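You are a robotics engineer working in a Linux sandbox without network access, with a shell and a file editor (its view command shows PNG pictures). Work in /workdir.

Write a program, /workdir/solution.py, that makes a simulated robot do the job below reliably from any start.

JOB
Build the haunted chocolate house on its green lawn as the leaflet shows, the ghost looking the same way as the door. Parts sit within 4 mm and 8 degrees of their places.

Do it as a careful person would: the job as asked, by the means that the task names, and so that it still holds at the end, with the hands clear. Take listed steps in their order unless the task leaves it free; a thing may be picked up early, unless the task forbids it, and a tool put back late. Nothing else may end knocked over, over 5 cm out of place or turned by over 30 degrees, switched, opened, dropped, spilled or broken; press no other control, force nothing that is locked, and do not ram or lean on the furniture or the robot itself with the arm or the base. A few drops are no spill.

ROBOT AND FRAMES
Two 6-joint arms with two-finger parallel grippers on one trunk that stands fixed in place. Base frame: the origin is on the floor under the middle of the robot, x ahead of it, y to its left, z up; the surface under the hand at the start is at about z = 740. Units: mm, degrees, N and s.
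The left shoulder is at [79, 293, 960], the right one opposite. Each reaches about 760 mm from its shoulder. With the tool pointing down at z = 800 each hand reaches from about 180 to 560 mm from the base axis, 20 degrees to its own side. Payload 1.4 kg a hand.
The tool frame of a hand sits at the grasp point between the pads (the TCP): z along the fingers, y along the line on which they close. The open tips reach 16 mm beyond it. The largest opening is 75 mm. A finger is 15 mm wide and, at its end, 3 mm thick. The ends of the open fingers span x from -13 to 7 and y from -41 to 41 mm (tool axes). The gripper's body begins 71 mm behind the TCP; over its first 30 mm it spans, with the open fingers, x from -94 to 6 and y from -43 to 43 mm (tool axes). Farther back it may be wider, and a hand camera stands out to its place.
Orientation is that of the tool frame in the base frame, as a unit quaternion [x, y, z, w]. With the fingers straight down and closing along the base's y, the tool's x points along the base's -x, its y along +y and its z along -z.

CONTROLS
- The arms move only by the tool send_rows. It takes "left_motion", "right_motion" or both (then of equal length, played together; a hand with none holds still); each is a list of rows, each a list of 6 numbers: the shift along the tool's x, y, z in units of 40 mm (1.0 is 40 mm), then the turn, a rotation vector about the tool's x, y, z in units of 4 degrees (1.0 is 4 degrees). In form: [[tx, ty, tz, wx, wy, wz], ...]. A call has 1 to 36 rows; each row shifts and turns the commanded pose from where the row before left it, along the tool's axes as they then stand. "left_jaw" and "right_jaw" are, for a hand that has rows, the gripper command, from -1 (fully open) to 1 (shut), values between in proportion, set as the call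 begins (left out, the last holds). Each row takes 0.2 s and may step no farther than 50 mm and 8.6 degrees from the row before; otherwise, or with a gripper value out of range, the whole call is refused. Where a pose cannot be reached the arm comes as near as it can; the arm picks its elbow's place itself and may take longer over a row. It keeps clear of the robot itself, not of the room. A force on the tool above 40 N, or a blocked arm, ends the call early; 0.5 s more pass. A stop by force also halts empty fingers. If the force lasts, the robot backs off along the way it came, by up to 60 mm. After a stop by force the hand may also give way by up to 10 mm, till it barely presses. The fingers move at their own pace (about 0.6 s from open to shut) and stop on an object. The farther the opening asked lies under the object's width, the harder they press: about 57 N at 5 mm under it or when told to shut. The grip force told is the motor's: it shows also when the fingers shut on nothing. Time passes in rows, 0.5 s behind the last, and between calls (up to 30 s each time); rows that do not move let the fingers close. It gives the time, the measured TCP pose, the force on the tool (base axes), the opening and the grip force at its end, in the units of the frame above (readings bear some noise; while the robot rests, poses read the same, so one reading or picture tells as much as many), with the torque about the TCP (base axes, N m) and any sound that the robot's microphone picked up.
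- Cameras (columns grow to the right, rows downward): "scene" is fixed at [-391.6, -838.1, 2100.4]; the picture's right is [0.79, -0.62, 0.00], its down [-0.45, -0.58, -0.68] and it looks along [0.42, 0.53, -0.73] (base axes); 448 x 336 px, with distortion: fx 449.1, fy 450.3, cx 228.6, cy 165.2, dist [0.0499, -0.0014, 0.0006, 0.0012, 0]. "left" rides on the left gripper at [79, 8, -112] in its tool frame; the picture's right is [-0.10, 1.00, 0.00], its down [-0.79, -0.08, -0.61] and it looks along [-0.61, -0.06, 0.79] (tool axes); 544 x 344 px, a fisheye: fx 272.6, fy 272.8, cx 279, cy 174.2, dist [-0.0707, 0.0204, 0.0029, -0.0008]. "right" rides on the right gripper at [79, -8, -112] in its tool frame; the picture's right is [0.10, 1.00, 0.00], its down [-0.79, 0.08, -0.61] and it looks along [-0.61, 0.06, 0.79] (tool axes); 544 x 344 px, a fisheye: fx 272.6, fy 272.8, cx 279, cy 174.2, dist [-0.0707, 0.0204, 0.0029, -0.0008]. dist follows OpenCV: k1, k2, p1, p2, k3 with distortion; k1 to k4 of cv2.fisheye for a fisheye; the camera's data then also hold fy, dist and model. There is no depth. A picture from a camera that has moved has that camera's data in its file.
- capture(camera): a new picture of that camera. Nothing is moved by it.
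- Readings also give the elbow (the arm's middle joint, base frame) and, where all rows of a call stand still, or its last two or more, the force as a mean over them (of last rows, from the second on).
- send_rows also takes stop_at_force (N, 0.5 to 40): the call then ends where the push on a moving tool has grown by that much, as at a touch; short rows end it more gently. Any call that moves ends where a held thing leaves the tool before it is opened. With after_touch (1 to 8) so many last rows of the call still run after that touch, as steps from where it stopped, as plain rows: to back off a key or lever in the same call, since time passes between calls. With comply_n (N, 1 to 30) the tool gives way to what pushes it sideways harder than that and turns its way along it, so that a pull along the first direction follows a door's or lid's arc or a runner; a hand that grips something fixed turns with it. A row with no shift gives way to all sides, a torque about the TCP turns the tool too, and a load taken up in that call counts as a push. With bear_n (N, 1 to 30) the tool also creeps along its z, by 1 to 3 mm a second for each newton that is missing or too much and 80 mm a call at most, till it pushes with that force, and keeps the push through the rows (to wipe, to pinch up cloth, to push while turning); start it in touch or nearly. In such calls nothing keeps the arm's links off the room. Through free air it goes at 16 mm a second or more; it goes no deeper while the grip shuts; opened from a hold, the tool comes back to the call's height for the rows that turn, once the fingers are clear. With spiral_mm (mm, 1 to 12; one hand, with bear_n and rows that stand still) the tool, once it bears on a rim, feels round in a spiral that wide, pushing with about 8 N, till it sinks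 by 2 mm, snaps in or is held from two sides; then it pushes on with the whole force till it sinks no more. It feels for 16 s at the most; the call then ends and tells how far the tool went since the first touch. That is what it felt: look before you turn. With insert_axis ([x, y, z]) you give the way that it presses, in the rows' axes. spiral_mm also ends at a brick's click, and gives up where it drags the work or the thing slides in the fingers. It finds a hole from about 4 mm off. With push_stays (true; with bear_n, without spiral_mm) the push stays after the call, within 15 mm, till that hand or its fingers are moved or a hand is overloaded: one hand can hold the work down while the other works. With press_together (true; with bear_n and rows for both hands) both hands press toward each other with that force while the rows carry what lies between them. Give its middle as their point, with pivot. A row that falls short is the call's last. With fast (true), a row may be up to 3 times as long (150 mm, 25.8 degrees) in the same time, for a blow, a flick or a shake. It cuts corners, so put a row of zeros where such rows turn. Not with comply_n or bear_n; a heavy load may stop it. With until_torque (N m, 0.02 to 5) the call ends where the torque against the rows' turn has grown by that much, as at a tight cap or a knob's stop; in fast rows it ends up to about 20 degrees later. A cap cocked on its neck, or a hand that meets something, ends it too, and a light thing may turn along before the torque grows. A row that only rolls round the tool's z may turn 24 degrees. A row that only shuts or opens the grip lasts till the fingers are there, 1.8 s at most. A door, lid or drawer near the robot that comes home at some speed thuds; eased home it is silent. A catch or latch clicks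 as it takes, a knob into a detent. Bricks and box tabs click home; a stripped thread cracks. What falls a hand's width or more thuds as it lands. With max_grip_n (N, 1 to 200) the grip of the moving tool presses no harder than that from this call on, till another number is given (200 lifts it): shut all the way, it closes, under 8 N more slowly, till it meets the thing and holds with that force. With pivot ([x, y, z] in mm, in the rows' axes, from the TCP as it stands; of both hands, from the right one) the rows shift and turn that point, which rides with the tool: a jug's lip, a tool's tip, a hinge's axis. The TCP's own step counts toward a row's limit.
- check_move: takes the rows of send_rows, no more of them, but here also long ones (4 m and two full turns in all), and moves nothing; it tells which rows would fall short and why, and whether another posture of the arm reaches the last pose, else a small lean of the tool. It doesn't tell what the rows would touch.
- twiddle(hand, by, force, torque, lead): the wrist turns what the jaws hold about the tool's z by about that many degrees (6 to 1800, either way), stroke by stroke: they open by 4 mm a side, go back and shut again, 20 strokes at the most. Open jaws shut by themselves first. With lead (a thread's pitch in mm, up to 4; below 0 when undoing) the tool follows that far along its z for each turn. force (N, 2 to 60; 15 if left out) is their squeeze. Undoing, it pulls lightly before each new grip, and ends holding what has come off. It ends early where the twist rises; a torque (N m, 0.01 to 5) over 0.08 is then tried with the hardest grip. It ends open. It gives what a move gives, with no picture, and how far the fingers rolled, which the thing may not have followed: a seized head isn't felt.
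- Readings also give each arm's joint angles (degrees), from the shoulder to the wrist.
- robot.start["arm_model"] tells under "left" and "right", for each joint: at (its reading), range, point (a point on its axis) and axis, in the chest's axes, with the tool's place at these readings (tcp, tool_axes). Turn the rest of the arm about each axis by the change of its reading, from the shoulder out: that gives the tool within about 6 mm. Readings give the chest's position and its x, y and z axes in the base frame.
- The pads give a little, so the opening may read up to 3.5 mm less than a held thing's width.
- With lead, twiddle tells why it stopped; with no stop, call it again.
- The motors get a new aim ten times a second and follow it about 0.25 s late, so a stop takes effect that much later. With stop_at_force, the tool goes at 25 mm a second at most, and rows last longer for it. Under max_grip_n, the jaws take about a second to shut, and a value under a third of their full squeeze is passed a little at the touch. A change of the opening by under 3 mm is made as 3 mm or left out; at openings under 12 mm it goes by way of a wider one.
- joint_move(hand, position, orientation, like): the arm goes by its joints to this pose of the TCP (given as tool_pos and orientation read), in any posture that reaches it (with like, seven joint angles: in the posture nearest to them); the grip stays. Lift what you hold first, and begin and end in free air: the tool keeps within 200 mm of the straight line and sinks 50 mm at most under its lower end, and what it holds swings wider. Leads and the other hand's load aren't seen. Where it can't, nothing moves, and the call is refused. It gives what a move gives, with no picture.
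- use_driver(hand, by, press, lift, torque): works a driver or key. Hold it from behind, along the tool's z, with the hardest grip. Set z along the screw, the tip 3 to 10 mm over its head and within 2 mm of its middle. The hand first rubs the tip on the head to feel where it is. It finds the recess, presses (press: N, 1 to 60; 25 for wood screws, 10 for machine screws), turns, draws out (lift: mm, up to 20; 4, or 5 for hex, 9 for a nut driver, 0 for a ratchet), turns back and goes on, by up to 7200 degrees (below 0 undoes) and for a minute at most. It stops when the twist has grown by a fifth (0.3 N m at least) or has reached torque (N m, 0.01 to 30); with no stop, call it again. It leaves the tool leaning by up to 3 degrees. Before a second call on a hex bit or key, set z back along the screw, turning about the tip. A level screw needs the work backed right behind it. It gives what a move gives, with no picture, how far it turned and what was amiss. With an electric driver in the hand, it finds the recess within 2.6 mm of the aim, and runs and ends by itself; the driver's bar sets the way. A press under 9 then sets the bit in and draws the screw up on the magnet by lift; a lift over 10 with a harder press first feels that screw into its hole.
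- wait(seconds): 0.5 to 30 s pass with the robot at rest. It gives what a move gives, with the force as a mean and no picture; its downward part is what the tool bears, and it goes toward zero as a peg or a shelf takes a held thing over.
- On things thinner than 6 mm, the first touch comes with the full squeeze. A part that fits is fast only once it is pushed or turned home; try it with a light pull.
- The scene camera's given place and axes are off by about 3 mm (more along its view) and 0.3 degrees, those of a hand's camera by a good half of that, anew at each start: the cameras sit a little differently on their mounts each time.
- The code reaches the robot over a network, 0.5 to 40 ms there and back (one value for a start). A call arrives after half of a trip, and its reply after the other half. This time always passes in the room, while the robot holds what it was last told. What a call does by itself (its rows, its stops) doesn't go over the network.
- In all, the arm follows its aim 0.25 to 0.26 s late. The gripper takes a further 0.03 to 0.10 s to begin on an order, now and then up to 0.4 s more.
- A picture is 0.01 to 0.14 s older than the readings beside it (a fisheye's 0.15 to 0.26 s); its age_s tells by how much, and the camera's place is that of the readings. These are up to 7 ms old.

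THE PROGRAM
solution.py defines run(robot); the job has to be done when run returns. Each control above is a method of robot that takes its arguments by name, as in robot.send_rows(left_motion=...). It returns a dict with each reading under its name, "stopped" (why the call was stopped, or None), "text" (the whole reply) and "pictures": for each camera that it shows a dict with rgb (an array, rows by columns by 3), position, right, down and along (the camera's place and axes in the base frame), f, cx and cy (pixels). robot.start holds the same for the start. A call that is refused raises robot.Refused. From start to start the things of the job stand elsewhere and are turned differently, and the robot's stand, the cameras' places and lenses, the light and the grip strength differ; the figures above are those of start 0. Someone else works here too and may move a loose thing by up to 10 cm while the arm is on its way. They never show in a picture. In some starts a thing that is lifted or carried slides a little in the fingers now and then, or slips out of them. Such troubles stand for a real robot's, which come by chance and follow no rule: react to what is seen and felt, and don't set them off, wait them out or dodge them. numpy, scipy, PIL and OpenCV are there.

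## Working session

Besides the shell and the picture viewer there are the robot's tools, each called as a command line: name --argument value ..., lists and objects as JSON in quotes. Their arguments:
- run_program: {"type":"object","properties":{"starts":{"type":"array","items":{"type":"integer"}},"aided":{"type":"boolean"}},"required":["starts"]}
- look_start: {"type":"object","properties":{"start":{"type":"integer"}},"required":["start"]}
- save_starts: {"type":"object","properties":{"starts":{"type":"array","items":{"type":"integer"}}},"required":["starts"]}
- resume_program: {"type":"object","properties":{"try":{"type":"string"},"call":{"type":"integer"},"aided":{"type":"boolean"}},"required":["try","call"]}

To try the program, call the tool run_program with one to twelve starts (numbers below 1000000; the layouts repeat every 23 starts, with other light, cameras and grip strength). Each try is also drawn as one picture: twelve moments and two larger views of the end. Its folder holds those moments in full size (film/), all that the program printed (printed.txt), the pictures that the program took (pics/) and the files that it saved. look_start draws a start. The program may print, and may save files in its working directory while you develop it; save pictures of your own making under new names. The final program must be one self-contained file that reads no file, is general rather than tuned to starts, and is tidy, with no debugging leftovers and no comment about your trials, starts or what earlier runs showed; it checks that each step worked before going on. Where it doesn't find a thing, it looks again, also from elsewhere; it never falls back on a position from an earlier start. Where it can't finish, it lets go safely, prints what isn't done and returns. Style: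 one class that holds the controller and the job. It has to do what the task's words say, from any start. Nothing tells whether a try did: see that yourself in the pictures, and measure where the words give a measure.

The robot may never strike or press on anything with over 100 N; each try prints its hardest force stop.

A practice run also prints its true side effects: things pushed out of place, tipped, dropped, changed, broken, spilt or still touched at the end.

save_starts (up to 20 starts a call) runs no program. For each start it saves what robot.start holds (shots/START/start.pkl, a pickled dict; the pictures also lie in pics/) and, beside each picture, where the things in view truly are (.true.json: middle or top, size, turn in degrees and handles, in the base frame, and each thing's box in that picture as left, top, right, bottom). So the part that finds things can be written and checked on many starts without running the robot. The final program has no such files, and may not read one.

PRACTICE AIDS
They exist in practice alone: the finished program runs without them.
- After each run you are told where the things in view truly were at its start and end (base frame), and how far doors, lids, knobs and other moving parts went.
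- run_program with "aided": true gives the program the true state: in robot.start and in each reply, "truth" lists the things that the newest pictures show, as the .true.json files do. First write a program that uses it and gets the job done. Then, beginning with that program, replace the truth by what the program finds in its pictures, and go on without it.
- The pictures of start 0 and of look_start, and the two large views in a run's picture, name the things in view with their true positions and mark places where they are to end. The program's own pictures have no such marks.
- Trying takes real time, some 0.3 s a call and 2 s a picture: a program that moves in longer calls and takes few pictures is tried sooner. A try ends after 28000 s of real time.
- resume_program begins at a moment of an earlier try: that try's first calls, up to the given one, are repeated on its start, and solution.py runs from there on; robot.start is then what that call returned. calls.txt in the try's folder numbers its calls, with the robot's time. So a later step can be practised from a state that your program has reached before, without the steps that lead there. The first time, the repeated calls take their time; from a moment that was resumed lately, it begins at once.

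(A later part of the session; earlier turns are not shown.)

View /workdir/v/m.png

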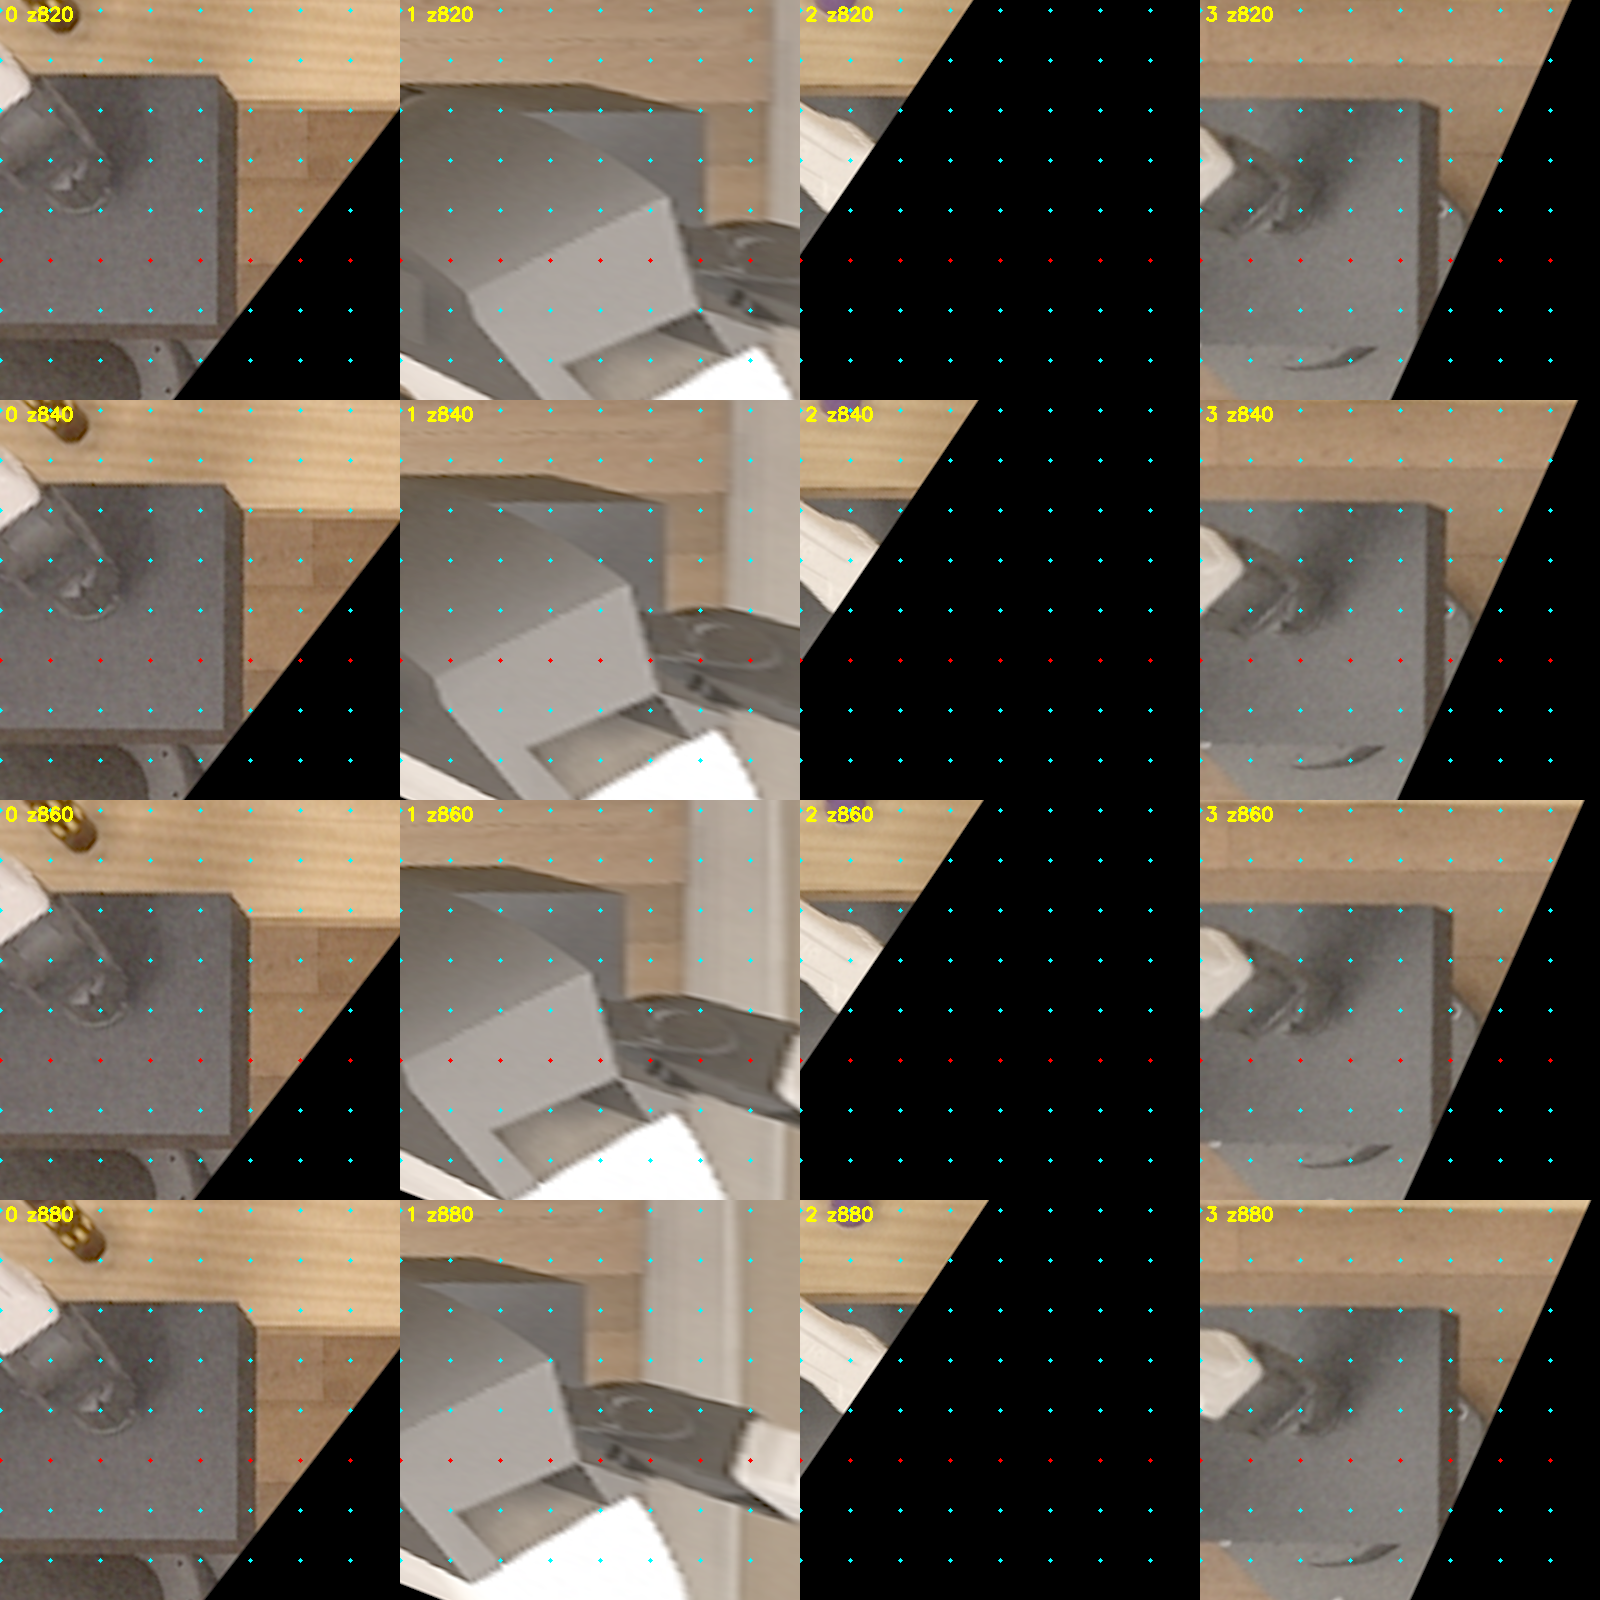

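```bash
cd /workdir; ls -la . src; cat src/p1.py
```

```text
.:
total 10456
drwxr-xr-x  8 agent agent    4096 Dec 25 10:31 .
drwxr-xr-x 22 root  root     4096 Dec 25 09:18 ..
-rw-r--r--  1 agent agent    3447 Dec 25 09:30 base.py
-rw-r--r--  1 agent agent   47884 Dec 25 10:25 cal.pkl
-rw-r--r--  1 agent agent     850 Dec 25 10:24 cal1.py
-rw-r--r--  1 agent agent    2342 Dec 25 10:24 cal2.py
-rw-r--r--  1 agent agent    1703 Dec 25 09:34 cam.py
-rw-r--r--  1 agent agent 3624997 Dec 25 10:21 colours.pkl
-rw-r--r--  1 agent agent    7412 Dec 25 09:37 cw19.pkl
-rw-r--r--  1 agent agent     430 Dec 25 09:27 e1.py
-rw-r--r--  1 agent agent     915 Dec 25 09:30 e2.py
-rw-r--r--  1 agent agent    3578 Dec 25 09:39 e3.py
-rw-r--r--  1 agent agent    3654 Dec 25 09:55 e4.py
-rw-r--r--  1 agent agent     673 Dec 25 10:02 e5.py
-rw-r--r--  1 agent agent    1538 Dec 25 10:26 face.py
-rw-r--r--  1 agent agent     950 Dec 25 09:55 fake.py
-rw-r--r--  1 agent agent    2326 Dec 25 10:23 geofit.py
-rw-r--r--  1 agent agent    3032 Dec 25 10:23 geofit2.py
-rw-r--r--  1 agent agent    2169 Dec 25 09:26 kin.py
-rw-r--r--  1 agent agent    4910 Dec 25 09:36 lawnfit.pkl
-rw-r--r--  1 agent agent 1599080 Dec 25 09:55 log.pkl
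-rwxr-xr-x  1 agent agent     114 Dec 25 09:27 mk.sh
-rw-r--r--  1 agent agent     862 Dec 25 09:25 montage.py
-rw-r--r--  1 agent agent 5231890 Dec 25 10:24 obs.pkl
drwxr-xr-x  2 agent agent    4096 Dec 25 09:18 pics
-rw-r--r--  1 agent agent    2242 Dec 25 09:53 reach.py
drwxr-xr-x 11 agent agent    4096 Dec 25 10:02 runs
drwxr-xr-x 25 agent agent    4096 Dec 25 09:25 shots
-rw-r--r--  1 agent agent    5858 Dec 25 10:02 solution.py
drwxr-xr-x  2 agent agent    4096 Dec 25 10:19 src
-rw-r--r--  1 agent agent    1055 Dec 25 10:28 st1.py
drwxr-xr-x  3 agent agent    4096 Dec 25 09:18 start0
-rw-r--r--  1 agent agent    1142 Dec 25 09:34 t1.py
-rw-r--r--  1 agent agent    1089 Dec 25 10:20 t10.py
-rw-r--r--  1 agent agent     542 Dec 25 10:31 t11.py
-rw-r--r--  1 agent agent    4722 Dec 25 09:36 t2.py
-rw-r--r--  1 agent agent    1583 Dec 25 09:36 t3.py
-rw-r--r--  1 agent agent    1487 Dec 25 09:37 t4.py
-rw-r--r--  1 agent agent    1339 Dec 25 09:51 t5.py
-rw-r--r--  1 agent agent     660 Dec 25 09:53 t6.py
-rw-r--r--  1 agent agent     287 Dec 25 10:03 t7.py
-rw-r--r--  1 agent agent    1075 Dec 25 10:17 t8.py
-rw-r--r--  1 agent agent    1735 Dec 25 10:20 t9.py
-rw-r--r--  1 agent agent     892 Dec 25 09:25 truth.py
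drwxr-xr-x  2 agent agent    4096 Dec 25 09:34 v
-rw-r--r--  1 agent agent    2722 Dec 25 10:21 vt.py

src:
total 52
drwxr-xr-x 2 agent agent  4096 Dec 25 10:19 .
drwxr-xr-x 8 agent agent  4096 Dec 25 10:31 ..
-rw-r--r-- 1 agent agent 16711 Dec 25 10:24 p1.py
-rw-r--r-- 1 agent agent 24134 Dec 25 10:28 p2.py
"""Builds the haunted chocolate house on its lawn.

The hand cameras match outlines of the parts' models to their pictures. One Kalman filter
keeps the places of all things together with the errors of both arms, so that a held part
and its hole are known relative to each other. Units: mm, degrees, N.
"""
import itertools
from types import SimpleNamespace as Record

import cv2
import numpy as np
from scipy.spatial import ConvexHull
from scipy.spatial.transform import Rotation

# ---------------------------------------------------------------- poses

X, Y, Z = range(3)
TABLE = 740.0
DOWN = np.diag([-1.0, 1.0, -1.0, 1.0])


def turn(axis, degrees):
    angle = np.radians(degrees)
    pose = np.tile(np.eye(4), np.shape(angle) + (1, 1))
    i, j = (axis + 1) % 3, (axis + 2) % 3
    pose[..., i, i] = pose[..., j, j] = np.cos(angle)
    pose[..., j, i] = np.sin(angle)
    pose[..., i, j] = -np.sin(angle)
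    return pose


def shift(x=0.0, y=0.0, z=0.0):
    pose = np.eye(4)
    pose[:3, 3] = x, y, z
    return pose


def as_pose(step):
    """The pose made by a shift and a rotation vector (six numbers)."""
    pose = shift(*step[:3])
    pose[:3, :3] = Rotation.from_rotvec(step[3:], degrees=True).as_matrix()
    return pose


def as_step(pose):
    return np.r_[pose[:3, 3], Rotation.from_matrix(pose[:3, :3]).as_rotvec(degrees=True)]


def between(start, end):
    """The end pose in the start pose's frame."""
    return np.linalg.inv(start) @ end


def apply(pose, points):
    return points @ np.swapaxes(pose[..., :3, :3], -1, -2) + pose[..., None, :3, 3]


def adjoint(pose):
    """Carries a small step from a pose's own frame into the frame that it is given in."""
    matrix = np.zeros((6, 6))
    matrix[:3, :3] = matrix[3:, 3:] = pose[:3, :3]
    matrix[:3, 3:] = np.radians(np.cross(pose[:3, 3], pose[:3, :3].T).T)
    return matrix


def length(vectors):
    return np.linalg.norm(vectors, axis=-1)


def unit(vectors):
    return vectors / (length(vectors)[..., None] + 1e-12)


# ---------------------------------------------------------------- arms

SIDE = {'left': 1.0, 'right': -1.0}
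OTHER = {'left': 'right', 'right': 'left'}
LOWER = np.array([-148.0, -88.0, 20.0, -88.0, 2.0, -118.0])
UPPER = np.array([173.0, 118.0, 175.0, 88.0, 178.0, 118.0])
JOINT_AXES = (Z, Y, Y, Y, X, Z)
UPPER_ARM, FOREARM, WRIST = 264.0, (245.0, 60.0), 74.0
WRIST_TO_TOOL = shift(-44.0, 0.0, -166.3) @ DOWN


def joint_signs(hand):
    return np.array([-SIDE[hand], 1, 1, 1, SIDE[hand], SIDE[hand]])


def arm_frames(hand, joints):
    """The frames of the six joints and of the tool."""
    angles = (np.asarray(joints) - [0, 0, 90, 90, 90, 0]) * joint_signs(hand)
    links = (shift(60, 300 * SIDE[hand], 960), shift(20), shift(z=UPPER_ARM),
             shift(FOREARM[0], 0, FOREARM[1]), shift(z=-WRIST), np.eye(4))
    frames = [np.eye(4)]
    for k, (link, axis) in enumerate(zip(links, JOINT_AXES)):
        frames.append(frames[-1] @ link @ turn(axis, angles[..., k]))
    return frames[1:] + [frames[-1] @ WRIST_TO_TOOL]


def arm_joints(hand, tool):
    """The joint angles for tool poses, elbow up; NaN beyond reach."""
    side = SIDE[hand]
    wrist = tool @ np.linalg.inv(WRIST_TO_TOOL)
    x, y, z = np.moveaxis(wrist[..., :3, 3] - [60, 300 * side, 960], -1, 0)
    heading = np.degrees(np.arctan2(y, x))
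    local = turn(Z, -heading) @ wrist
    swing = np.degrees(np.arcsin(np.clip(-local[..., 1, 2], -1, 1)))
    pitch = np.arctan2(local[..., 0, 2], local[..., 2, 2])
    roll = np.degrees(np.arctan2(local[..., 1, 0], local[..., 1, 1]))
    out, up = np.hypot(x, y) - 20 + WRIST * np.sin(pitch), z + WRIST * np.cos(pitch)
    a, b, c = UPPER_ARM, np.hypot(*FOREARM), np.hypot(out, up)
    with np.errstate(invalid='ignore'):
        shoulder = np.degrees(np.arctan2(out, up) - np.arccos((a * a + c * c - b * b) / (2 * a * c)))
        elbow = np.degrees(np.arccos((c * c - a * a - b * b) / (2 * a * b)) + np.arctan2(*FOREARM[::-1]))
    return np.stack([-side * heading, shoulder, elbow, np.degrees(pitch) - shoulder - elbow + 180,
                     90 + side * swing, side * roll], -1)


def joint_room(joints):
    """Degrees left to the nearest joint limit; negative beyond reach."""
    return np.nan_to_num(np.minimum(joints - LOWER, UPPER - joints).min(-1), nan=-99.0)


# ---------------------------------------------------------------- pictures

# A shade is a brightness, red over green and blue over green, as logarithms less the table's.
# Each colour runs from its shade in the dark to its shade in the light, with a spread about that line.
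COLOURS = {
    'table': ((-0.70, 0.04, -0.03), (0.08, -0.01, 0.01), (0.12, 0.025, 0.04)),
    'wood': ((-1.05, 0.14, -0.15), (-0.15, 0.05, 0.04), (0.15, 0.03, 0.06)),
    'green': ((-0.78, -0.72, -0.13), (-0.40, -0.56, 0.02), (0.15, 0.06, 0.06)),
    'moss': ((-1.90, -0.65, -0.25), (-1.20, -0.72, -0.20), (0.25, 0.14, 0.14)),
    'hole': ((-1.65, -0.62, -0.16), (-0.55, -0.16, 0.27), (0.42, 0.10, 0.09)),
    'grey': ((-1.40, 0.05, -0.04), (-0.10, -0.21, 0.33), (0.36, 0.045, 0.055)),
    'brown': ((-1.80, 0.32, -0.25), (-0.75, 0.08, 0.20), (0.20, 0.06, 0.13)),
    'yellow': ((-1.45, 0.20, -1.15), (-0.55, 0.08, -1.00), (0.18, 0.05, 0.22)),
    'orange': ((-1.30, 0.56, -1.05), (-0.18, 0.36, -0.22), (0.18, 0.05, 0.15)),
    'purple': ((-0.92, 0.23, 0.88), (-0.22, 0.02, 0.70), (0.20, 0.06, 0.16)),
    'cream': ((-0.55, -0.01, 0.03), (0.32, -0.14, 0.23), (0.14, 0.025, 0.035)),
    'paper': ((-0.15, -0.15, 0.27), (0.35, -0.17, 0.30), (0.12, 0.025, 0.035)),
    'black': ((-1.70, -0.08, 0.18), (-0.85, -0.16, 0.31), (0.20, 0.045, 0.08)),
}
COLOUR = {name: index for index, name in enumerate(COLOURS)}
DARK, LIGHT, BLUR = np.array(list(COLOURS.values()), np.float32).transpose(1, 0, 2)
COLOUR_VOLUME = BLUR.prod(1) * (1 + length((LIGHT - DARK) / BLUR) / 2.5)
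TO_SHADES = np.array([[1 / 3, 1, 0], [1 / 3, -1, -1], [1 / 3, 0, 1]], np.float32)
CONTRAST = np.array([0.25, 0.07, 0.10], np.float32)


def shades(rgb):
    return np.log(rgb + 6.0) @ TO_SHADES


def likeness(shade, colour):
    """From 1 for a colour's own shades down to 0 far from them."""
    offset, run = (shade - DARK[colour]) / BLUR[colour], (LIGHT[colour] - DARK[colour]) / BLUR[colour]
    share = (np.einsum('...k,...k', offset, run) / (run * run).sum(-1)).clip(0, 1)
    offset = offset - share[..., None] * run
    return 1 / (1 + np.einsum('...k,...k', offset, offset) / 12)


def bend(lens, angle):
    k, square = lens['dist'], angle * angle
    return 1 + square * (k[0] + square * (k[1] + square * (k[2] + square * k[3])))


def to_pixels(lens, points):
    radius = np.hypot(points[..., 0], points[..., 1]) + 1e-9
    angle = np.minimum(np.arctan2(radius, points[..., 2]), 1.6)
    scale = (angle * bend(lens, angle) / radius)[..., None]
    return points[..., :2] * scale * (lens['f'], lens['fy']) + (lens['cx'], lens['cy'])


def to_rays(lens, pixels):
    flat = (pixels - (lens['cx'], lens['cy'])) / (lens['f'], lens['fy'])
    angle = radius = length(flat)
    for _ in range(4):
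        angle = radius / bend(lens, angle)
    return np.concatenate([unit(flat) * np.sin(angle)[..., None], np.cos(angle)[..., None]], -1)


def sample(image, pixels):
    """An image's values at a table of pixels."""
    return cv2.remap(image, pixels.astype(np.float32), None, cv2.INTER_LINEAR, borderMode=cv2.BORDER_REPLICATE)


# ---------------------------------------------------------------- models of the things

def box(xs, ys, zs):
    return np.array(list(itertools.product(xs, ys, zs)), float)


def plate(outline, front=-4.0, back=4.0, x=0.0):
    """An upright plate from the right half of its outline (x, z)."""
    return np.array([(x + side * u, y, z) for u, z in outline for side in (-1, 1) for y in (front, back)], float)


def lathe(profile, x=0.0, y=0.0, sides=20):
    """A round body from its profile (radius, z)."""
    angles = np.arange(sides) * 2 * np.pi / sides
    grow = 1 + (np.pi / sides) ** 2 / 3
    return np.array([(x + r * grow * np.cos(a), y + r * grow * np.sin(a), z) for r, z in profile for a in angles])


def arc(radius, z, angles=(0, 22.5, 45, 67.5, 90), height=None):
    return [(radius * np.cos(a), z + (height or radius) * np.sin(a)) for a in np.radians(angles)]


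def model(*bodies, marks=()):
    """Joins convex bodies and flat marks on them, each given as (corners, colour)."""
    planes, firsts, edges, faces, owners = [], [], [], [], []
    pieces = list(bodies) + list(marks)
    for index, (corners, _) in enumerate(pieces):
        hull = ConvexHull(corners)
        own, face = np.unique(np.round(hull.equations, 5), axis=0, return_inverse=True)
        face = face.ravel() + len(planes)
        firsts.append(len(planes))
        planes.extend(own)
        for i, k in itertools.product(range(len(face)), range(3)):
            if face[i] < face[hull.neighbors[i, k]]:
                edges.append(corners[np.delete(hull.simplices[i], k)])
                faces.append((face[i], face[hull.neighbors[i, k]]))
                owners.append(index)
    corners = np.vstack([corners for corners, _ in bodies])
    middle = (corners.min(0) + corners.max(0)) / 2
    return Record(planes=np.array(planes), firsts=firsts, edges=np.array(edges), faces=np.array(faces),
                  owners=np.array(owners), colours=np.array([COLOUR[colour] for _, colour in pieces]),
                  bodies=len(bodies), pieces=pieces, corners=corners, middle=middle, radius=length(corners - middle).max())


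def slot(x, y, size_x, size_y, top):
    return box((x - size_x / 2, x + size_x / 2), (y - size_y / 2, y + size_y / 2), (top - 0.1, top + 0.02)), 'hole'


def socket(x, y, radius):
    return lathe([(radius, 15.9), (radius, 16.02)], x, y), 'hole'


def window(x, sill, top):
    return plate([(9.2, sill)] + arc(9.2, top - 9), -4.9, 4.9, x), 'yellow'


def tab(half_width, colour='brown'):
    return plate([(half_width, 0), (half_width, 10)]), colour


def peg(radius, colour, height=10.0):
    return lathe([(radius, 0), (radius, height)]), colour


def roof_slope(side):
    outline = [(0, 58.7), (0, 65.5), (68, 3.7), (64.6, 0)]
    return np.array([(side * x, y, z) for x, z in outline for y in (-56, 56)], float), 'purple'


GABLE = (plate([(55, 9.5), (55, 68), (0, 118)]), 'brown'), tab(40)
MODELS = {
    'lawn': model(
        (box((-140, 140), (-100, 100), (0, 6)), 'grey'), (box((-125, 125), (-85, 85), (6, 15.98)), 'moss'),
        marks=[(box((-125, 125), (-85, 85), (15.9, 16)), 'green'),
               slot(-25, 63, 81, 9, 16), slot(-25, -19, 81, 9, 16), slot(-76, 22, 9, 53, 16), slot(26, 22, 9, 53, 16),
               slot(-96, -60, 27, 9, 16), slot(-54, -60, 27, 9, 16),
               socket(88, -48, 14.5), socket(28, -56, 11.5), socket(80, 32, 20.5)]),
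    'block': model((box((-65, 65), (-115, 115), (0, 18)), 'wood')),
    'leaflet': model((np.vstack([plate([(210, 0)], -96.5, -94), plate([(210, 265)], 94, 96.5)]), 'paper')),
    'side wall': model((plate([(36, 9.5), (36, 64)]), 'brown'), tab(26),
                       marks=[window(-16, 25, 52), window(16, 25, 52)]),
    'moon gable': model(*GABLE, marks=[(plate(arc(20, 64, range(-90, 91, 18)), -4.6, 4.6), 'cream')]),
    'door gable': model(*GABLE, marks=[window(-35.5, 31, 56), window(35.5, 31, 56), window(0, 69, 92),
                                       (plate([(14, 11)] + arc(14, 38), -6.6, -4), 'orange')]),
    'tombstone': model((plate([(15, 9.5)] + arc(15, 29)), 'grey'), tab(13, 'grey')),
    'roof': model(roof_slope(-1), roof_slope(1), (box((-9.6, 9.6), (-9.6, 9.6), (59, 91.8)), 'brown')),
    'tower': model((lathe([(19.9, 0), (19.9, 118)]), 'brown')),
    'spire': model((lathe([(22.8, 9), (22.8, 19), (1.6, 64.5)]), 'purple'), peg(13.5, 'purple', 9)),
    'ghost': model((lathe([(16.8, 9.5), (15, 20)]), 'cream'),
                   (lathe([(15, 20)] + arc(13.6, 43, height=15)), 'cream'), peg(14, 'cream')),
    'pumpkin': model((lathe(arc(19.5, 25, range(-60, 61, 20), height=17.3)), 'orange'), peg(11, 'orange'),
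                     (lathe([(2.5, 39), (2.5, 46)], sides=8), 'green')),
}


def gripper_bodies(gap, grow=0.0):
    """The fingers and the gripper's body in the tool frame, grown on their outer sides."""
    sections = ((16 + grow, -8, 7, 3), (-15, -27, 9, 6), (-45, -50, 11, 17), (-68, -92, 12, 24))
    bodies = [box((-94, 6 + 4 * grow), (-43 - grow, 43 + grow), (-100, -70 + 3 * grow))]
    for side, pair in itertools.product((-1, 1), zip(sections, sections[1:])):
        bodies.append(np.vstack([box((back, front + grow), side * (gap / 2 + np.array([0, thick + grow])), [z])
                                 for z, back, front, thick in pair]))
    return bodies


def first_hits(shape, pose, rays):
    """How far rays from the origin run till they meet a model at a pose, and the piece that they meet."""
    depth, piece = np.full(len(rays), np.inf), np.zeros(len(rays), int)
    middle = apply(pose, shape.middle)[0]
    near = np.flatnonzero(length(middle - np.maximum(rays @ middle, 0)[:, None] * rays) < shape.radius + 1)
    if len(near):
        normals = shape.planes[:, :3] @ pose[:3, :3].T
        rate = rays[near] @ normals.T + 1e-12
        reach = (normals @ pose[:3, 3] - shape.planes[:, 3]) / rate
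        enter = np.maximum.reduceat(np.where(rate < 0, reach, 0.0), shape.firsts, axis=1)
        leave = np.minimum.reduceat(np.where(rate > 0, reach, np.inf), shape.firsts, axis=1)
        enter[enter >= leave] = np.inf
        depth[near], piece[near] = enter.min(1), enter.argmin(1)
    return depth, piece


def contour(shape, pose, lens, spacing=4.0):
    """Points on the outlines of a model's pieces as the camera sees them, with their pixels and outward normals."""
    eye = np.linalg.inv(pose)[:, 3]
    facing = shape.planes @ eye > 0
    rim = np.flatnonzero(facing[shape.faces[:, 0]] != facing[shape.faces[:, 1]])
    ends = to_pixels(lens, apply(pose, shape.edges[rim]))
    counts = np.minimum(length(ends[:, 1] - ends[:, 0]) / spacing, 60)
    counts = np.diff(np.floor(np.r_[0.5, 0.5 + np.cumsum(counts)])).astype(int)
    edge = np.repeat(rim, counts)
    share = (np.arange(len(edge)) - np.repeat(np.cumsum(counts) - counts, counts) + 0.5) / np.repeat(counts, counts)
    along = shape.edges[edge, 1] - shape.edges[edge, 0]
    points = shape.edges[edge, 0] + share[:, None] * along
    outward = unit(shape.planes[shape.faces[edge], :3].sum(1))
    pixels, ahead, outside = to_pixels(lens, apply(pose, np.stack([points, points + 0.05 * unit(along),
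                                                                   points + 0.05 * outward])))
    normals = unit(ahead - pixels)[:, ::-1] * [1, -1]
    normals *= np.sign(((outside - pixels) * normals).sum(1))[:, None]
    return points, pixels, normals, shape.owners[edge]


def pixel_rates(lens, pose, points):
    """How the points' pixels move with a small step of their frame: points by 2 by 6."""
    moved = np.stack([pose @ as_pose(step) for step in 0.02 * np.eye(6)])
    return (to_pixels(lens, apply(moved, points)) - to_pixels(lens, apply(pose, points))).transpose(1, 2, 0) / 0.02


def find_edges(view, pixels, normals, inner, outer, reach):
    """Searches along the normals for the step from the inner to the outer colour (-1: any other).

    Returns how far out it lies and how well it shows, from 0 to 1.
    """
    offsets = np.arange(-reach - 2, reach + 2.1, 0.5)
    line = pixels[:, None] + offsets[:, None] * normals[:, None]
    across = (normals[:, ::-1] * [1, -1])[:, None]
    rgb = sum(sample(view.rgb, line + side * across) for side in (-1, 0, 1)) / 3
    shade = shades(rgb) - view.table
    inside, outside = shade[:, :-8], shade[:, 8:]
    step = (shade[:, 2:-6] - shade[:, 6:-2]) / CONTRAST
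    fits_inside = likeness(inside, inner[:, None]) ** 2
    fits_outside = np.where(outer[:, None] >= 0, likeness(outside, outer[:, None]) ** 2,
                            1 - 0.8 * likeness(outside, inner[:, None]) ** 3)
    strength = np.maximum((step * unit((inside - outside) / CONTRAST)).sum(-1), 0)
    peak = np.zeros(strength.shape, bool)
    peak[:, 1:-1] = (strength[:, 1:-1] >= strength[:, :-2]) & (strength[:, 1:-1] > strength[:, 2:])
    quality = peak * fits_inside * fits_outside * strength ** 2 / (strength ** 2 + 1.0)
    best = (quality * np.exp(-0.4 * (offsets[4:-4] / reach) ** 2)).argmax(1)
    rows = np.arange(len(best))
    window = rgb[rows[:, None], best[:, None] + np.arange(9)]
    direction = (step[rows, best] / CONTRAST) @ TO_SHADES.T / (window.mean(1) + 6)
    slope = np.maximum(-np.diff((window * direction[:, None]).sum(-1)), 0) ** 2 + 1e-12
    return offsets[best + 4] + slope @ np.arange(-1.75, 2, 0.5) / slope.sum(1), quality[rows, best]
```

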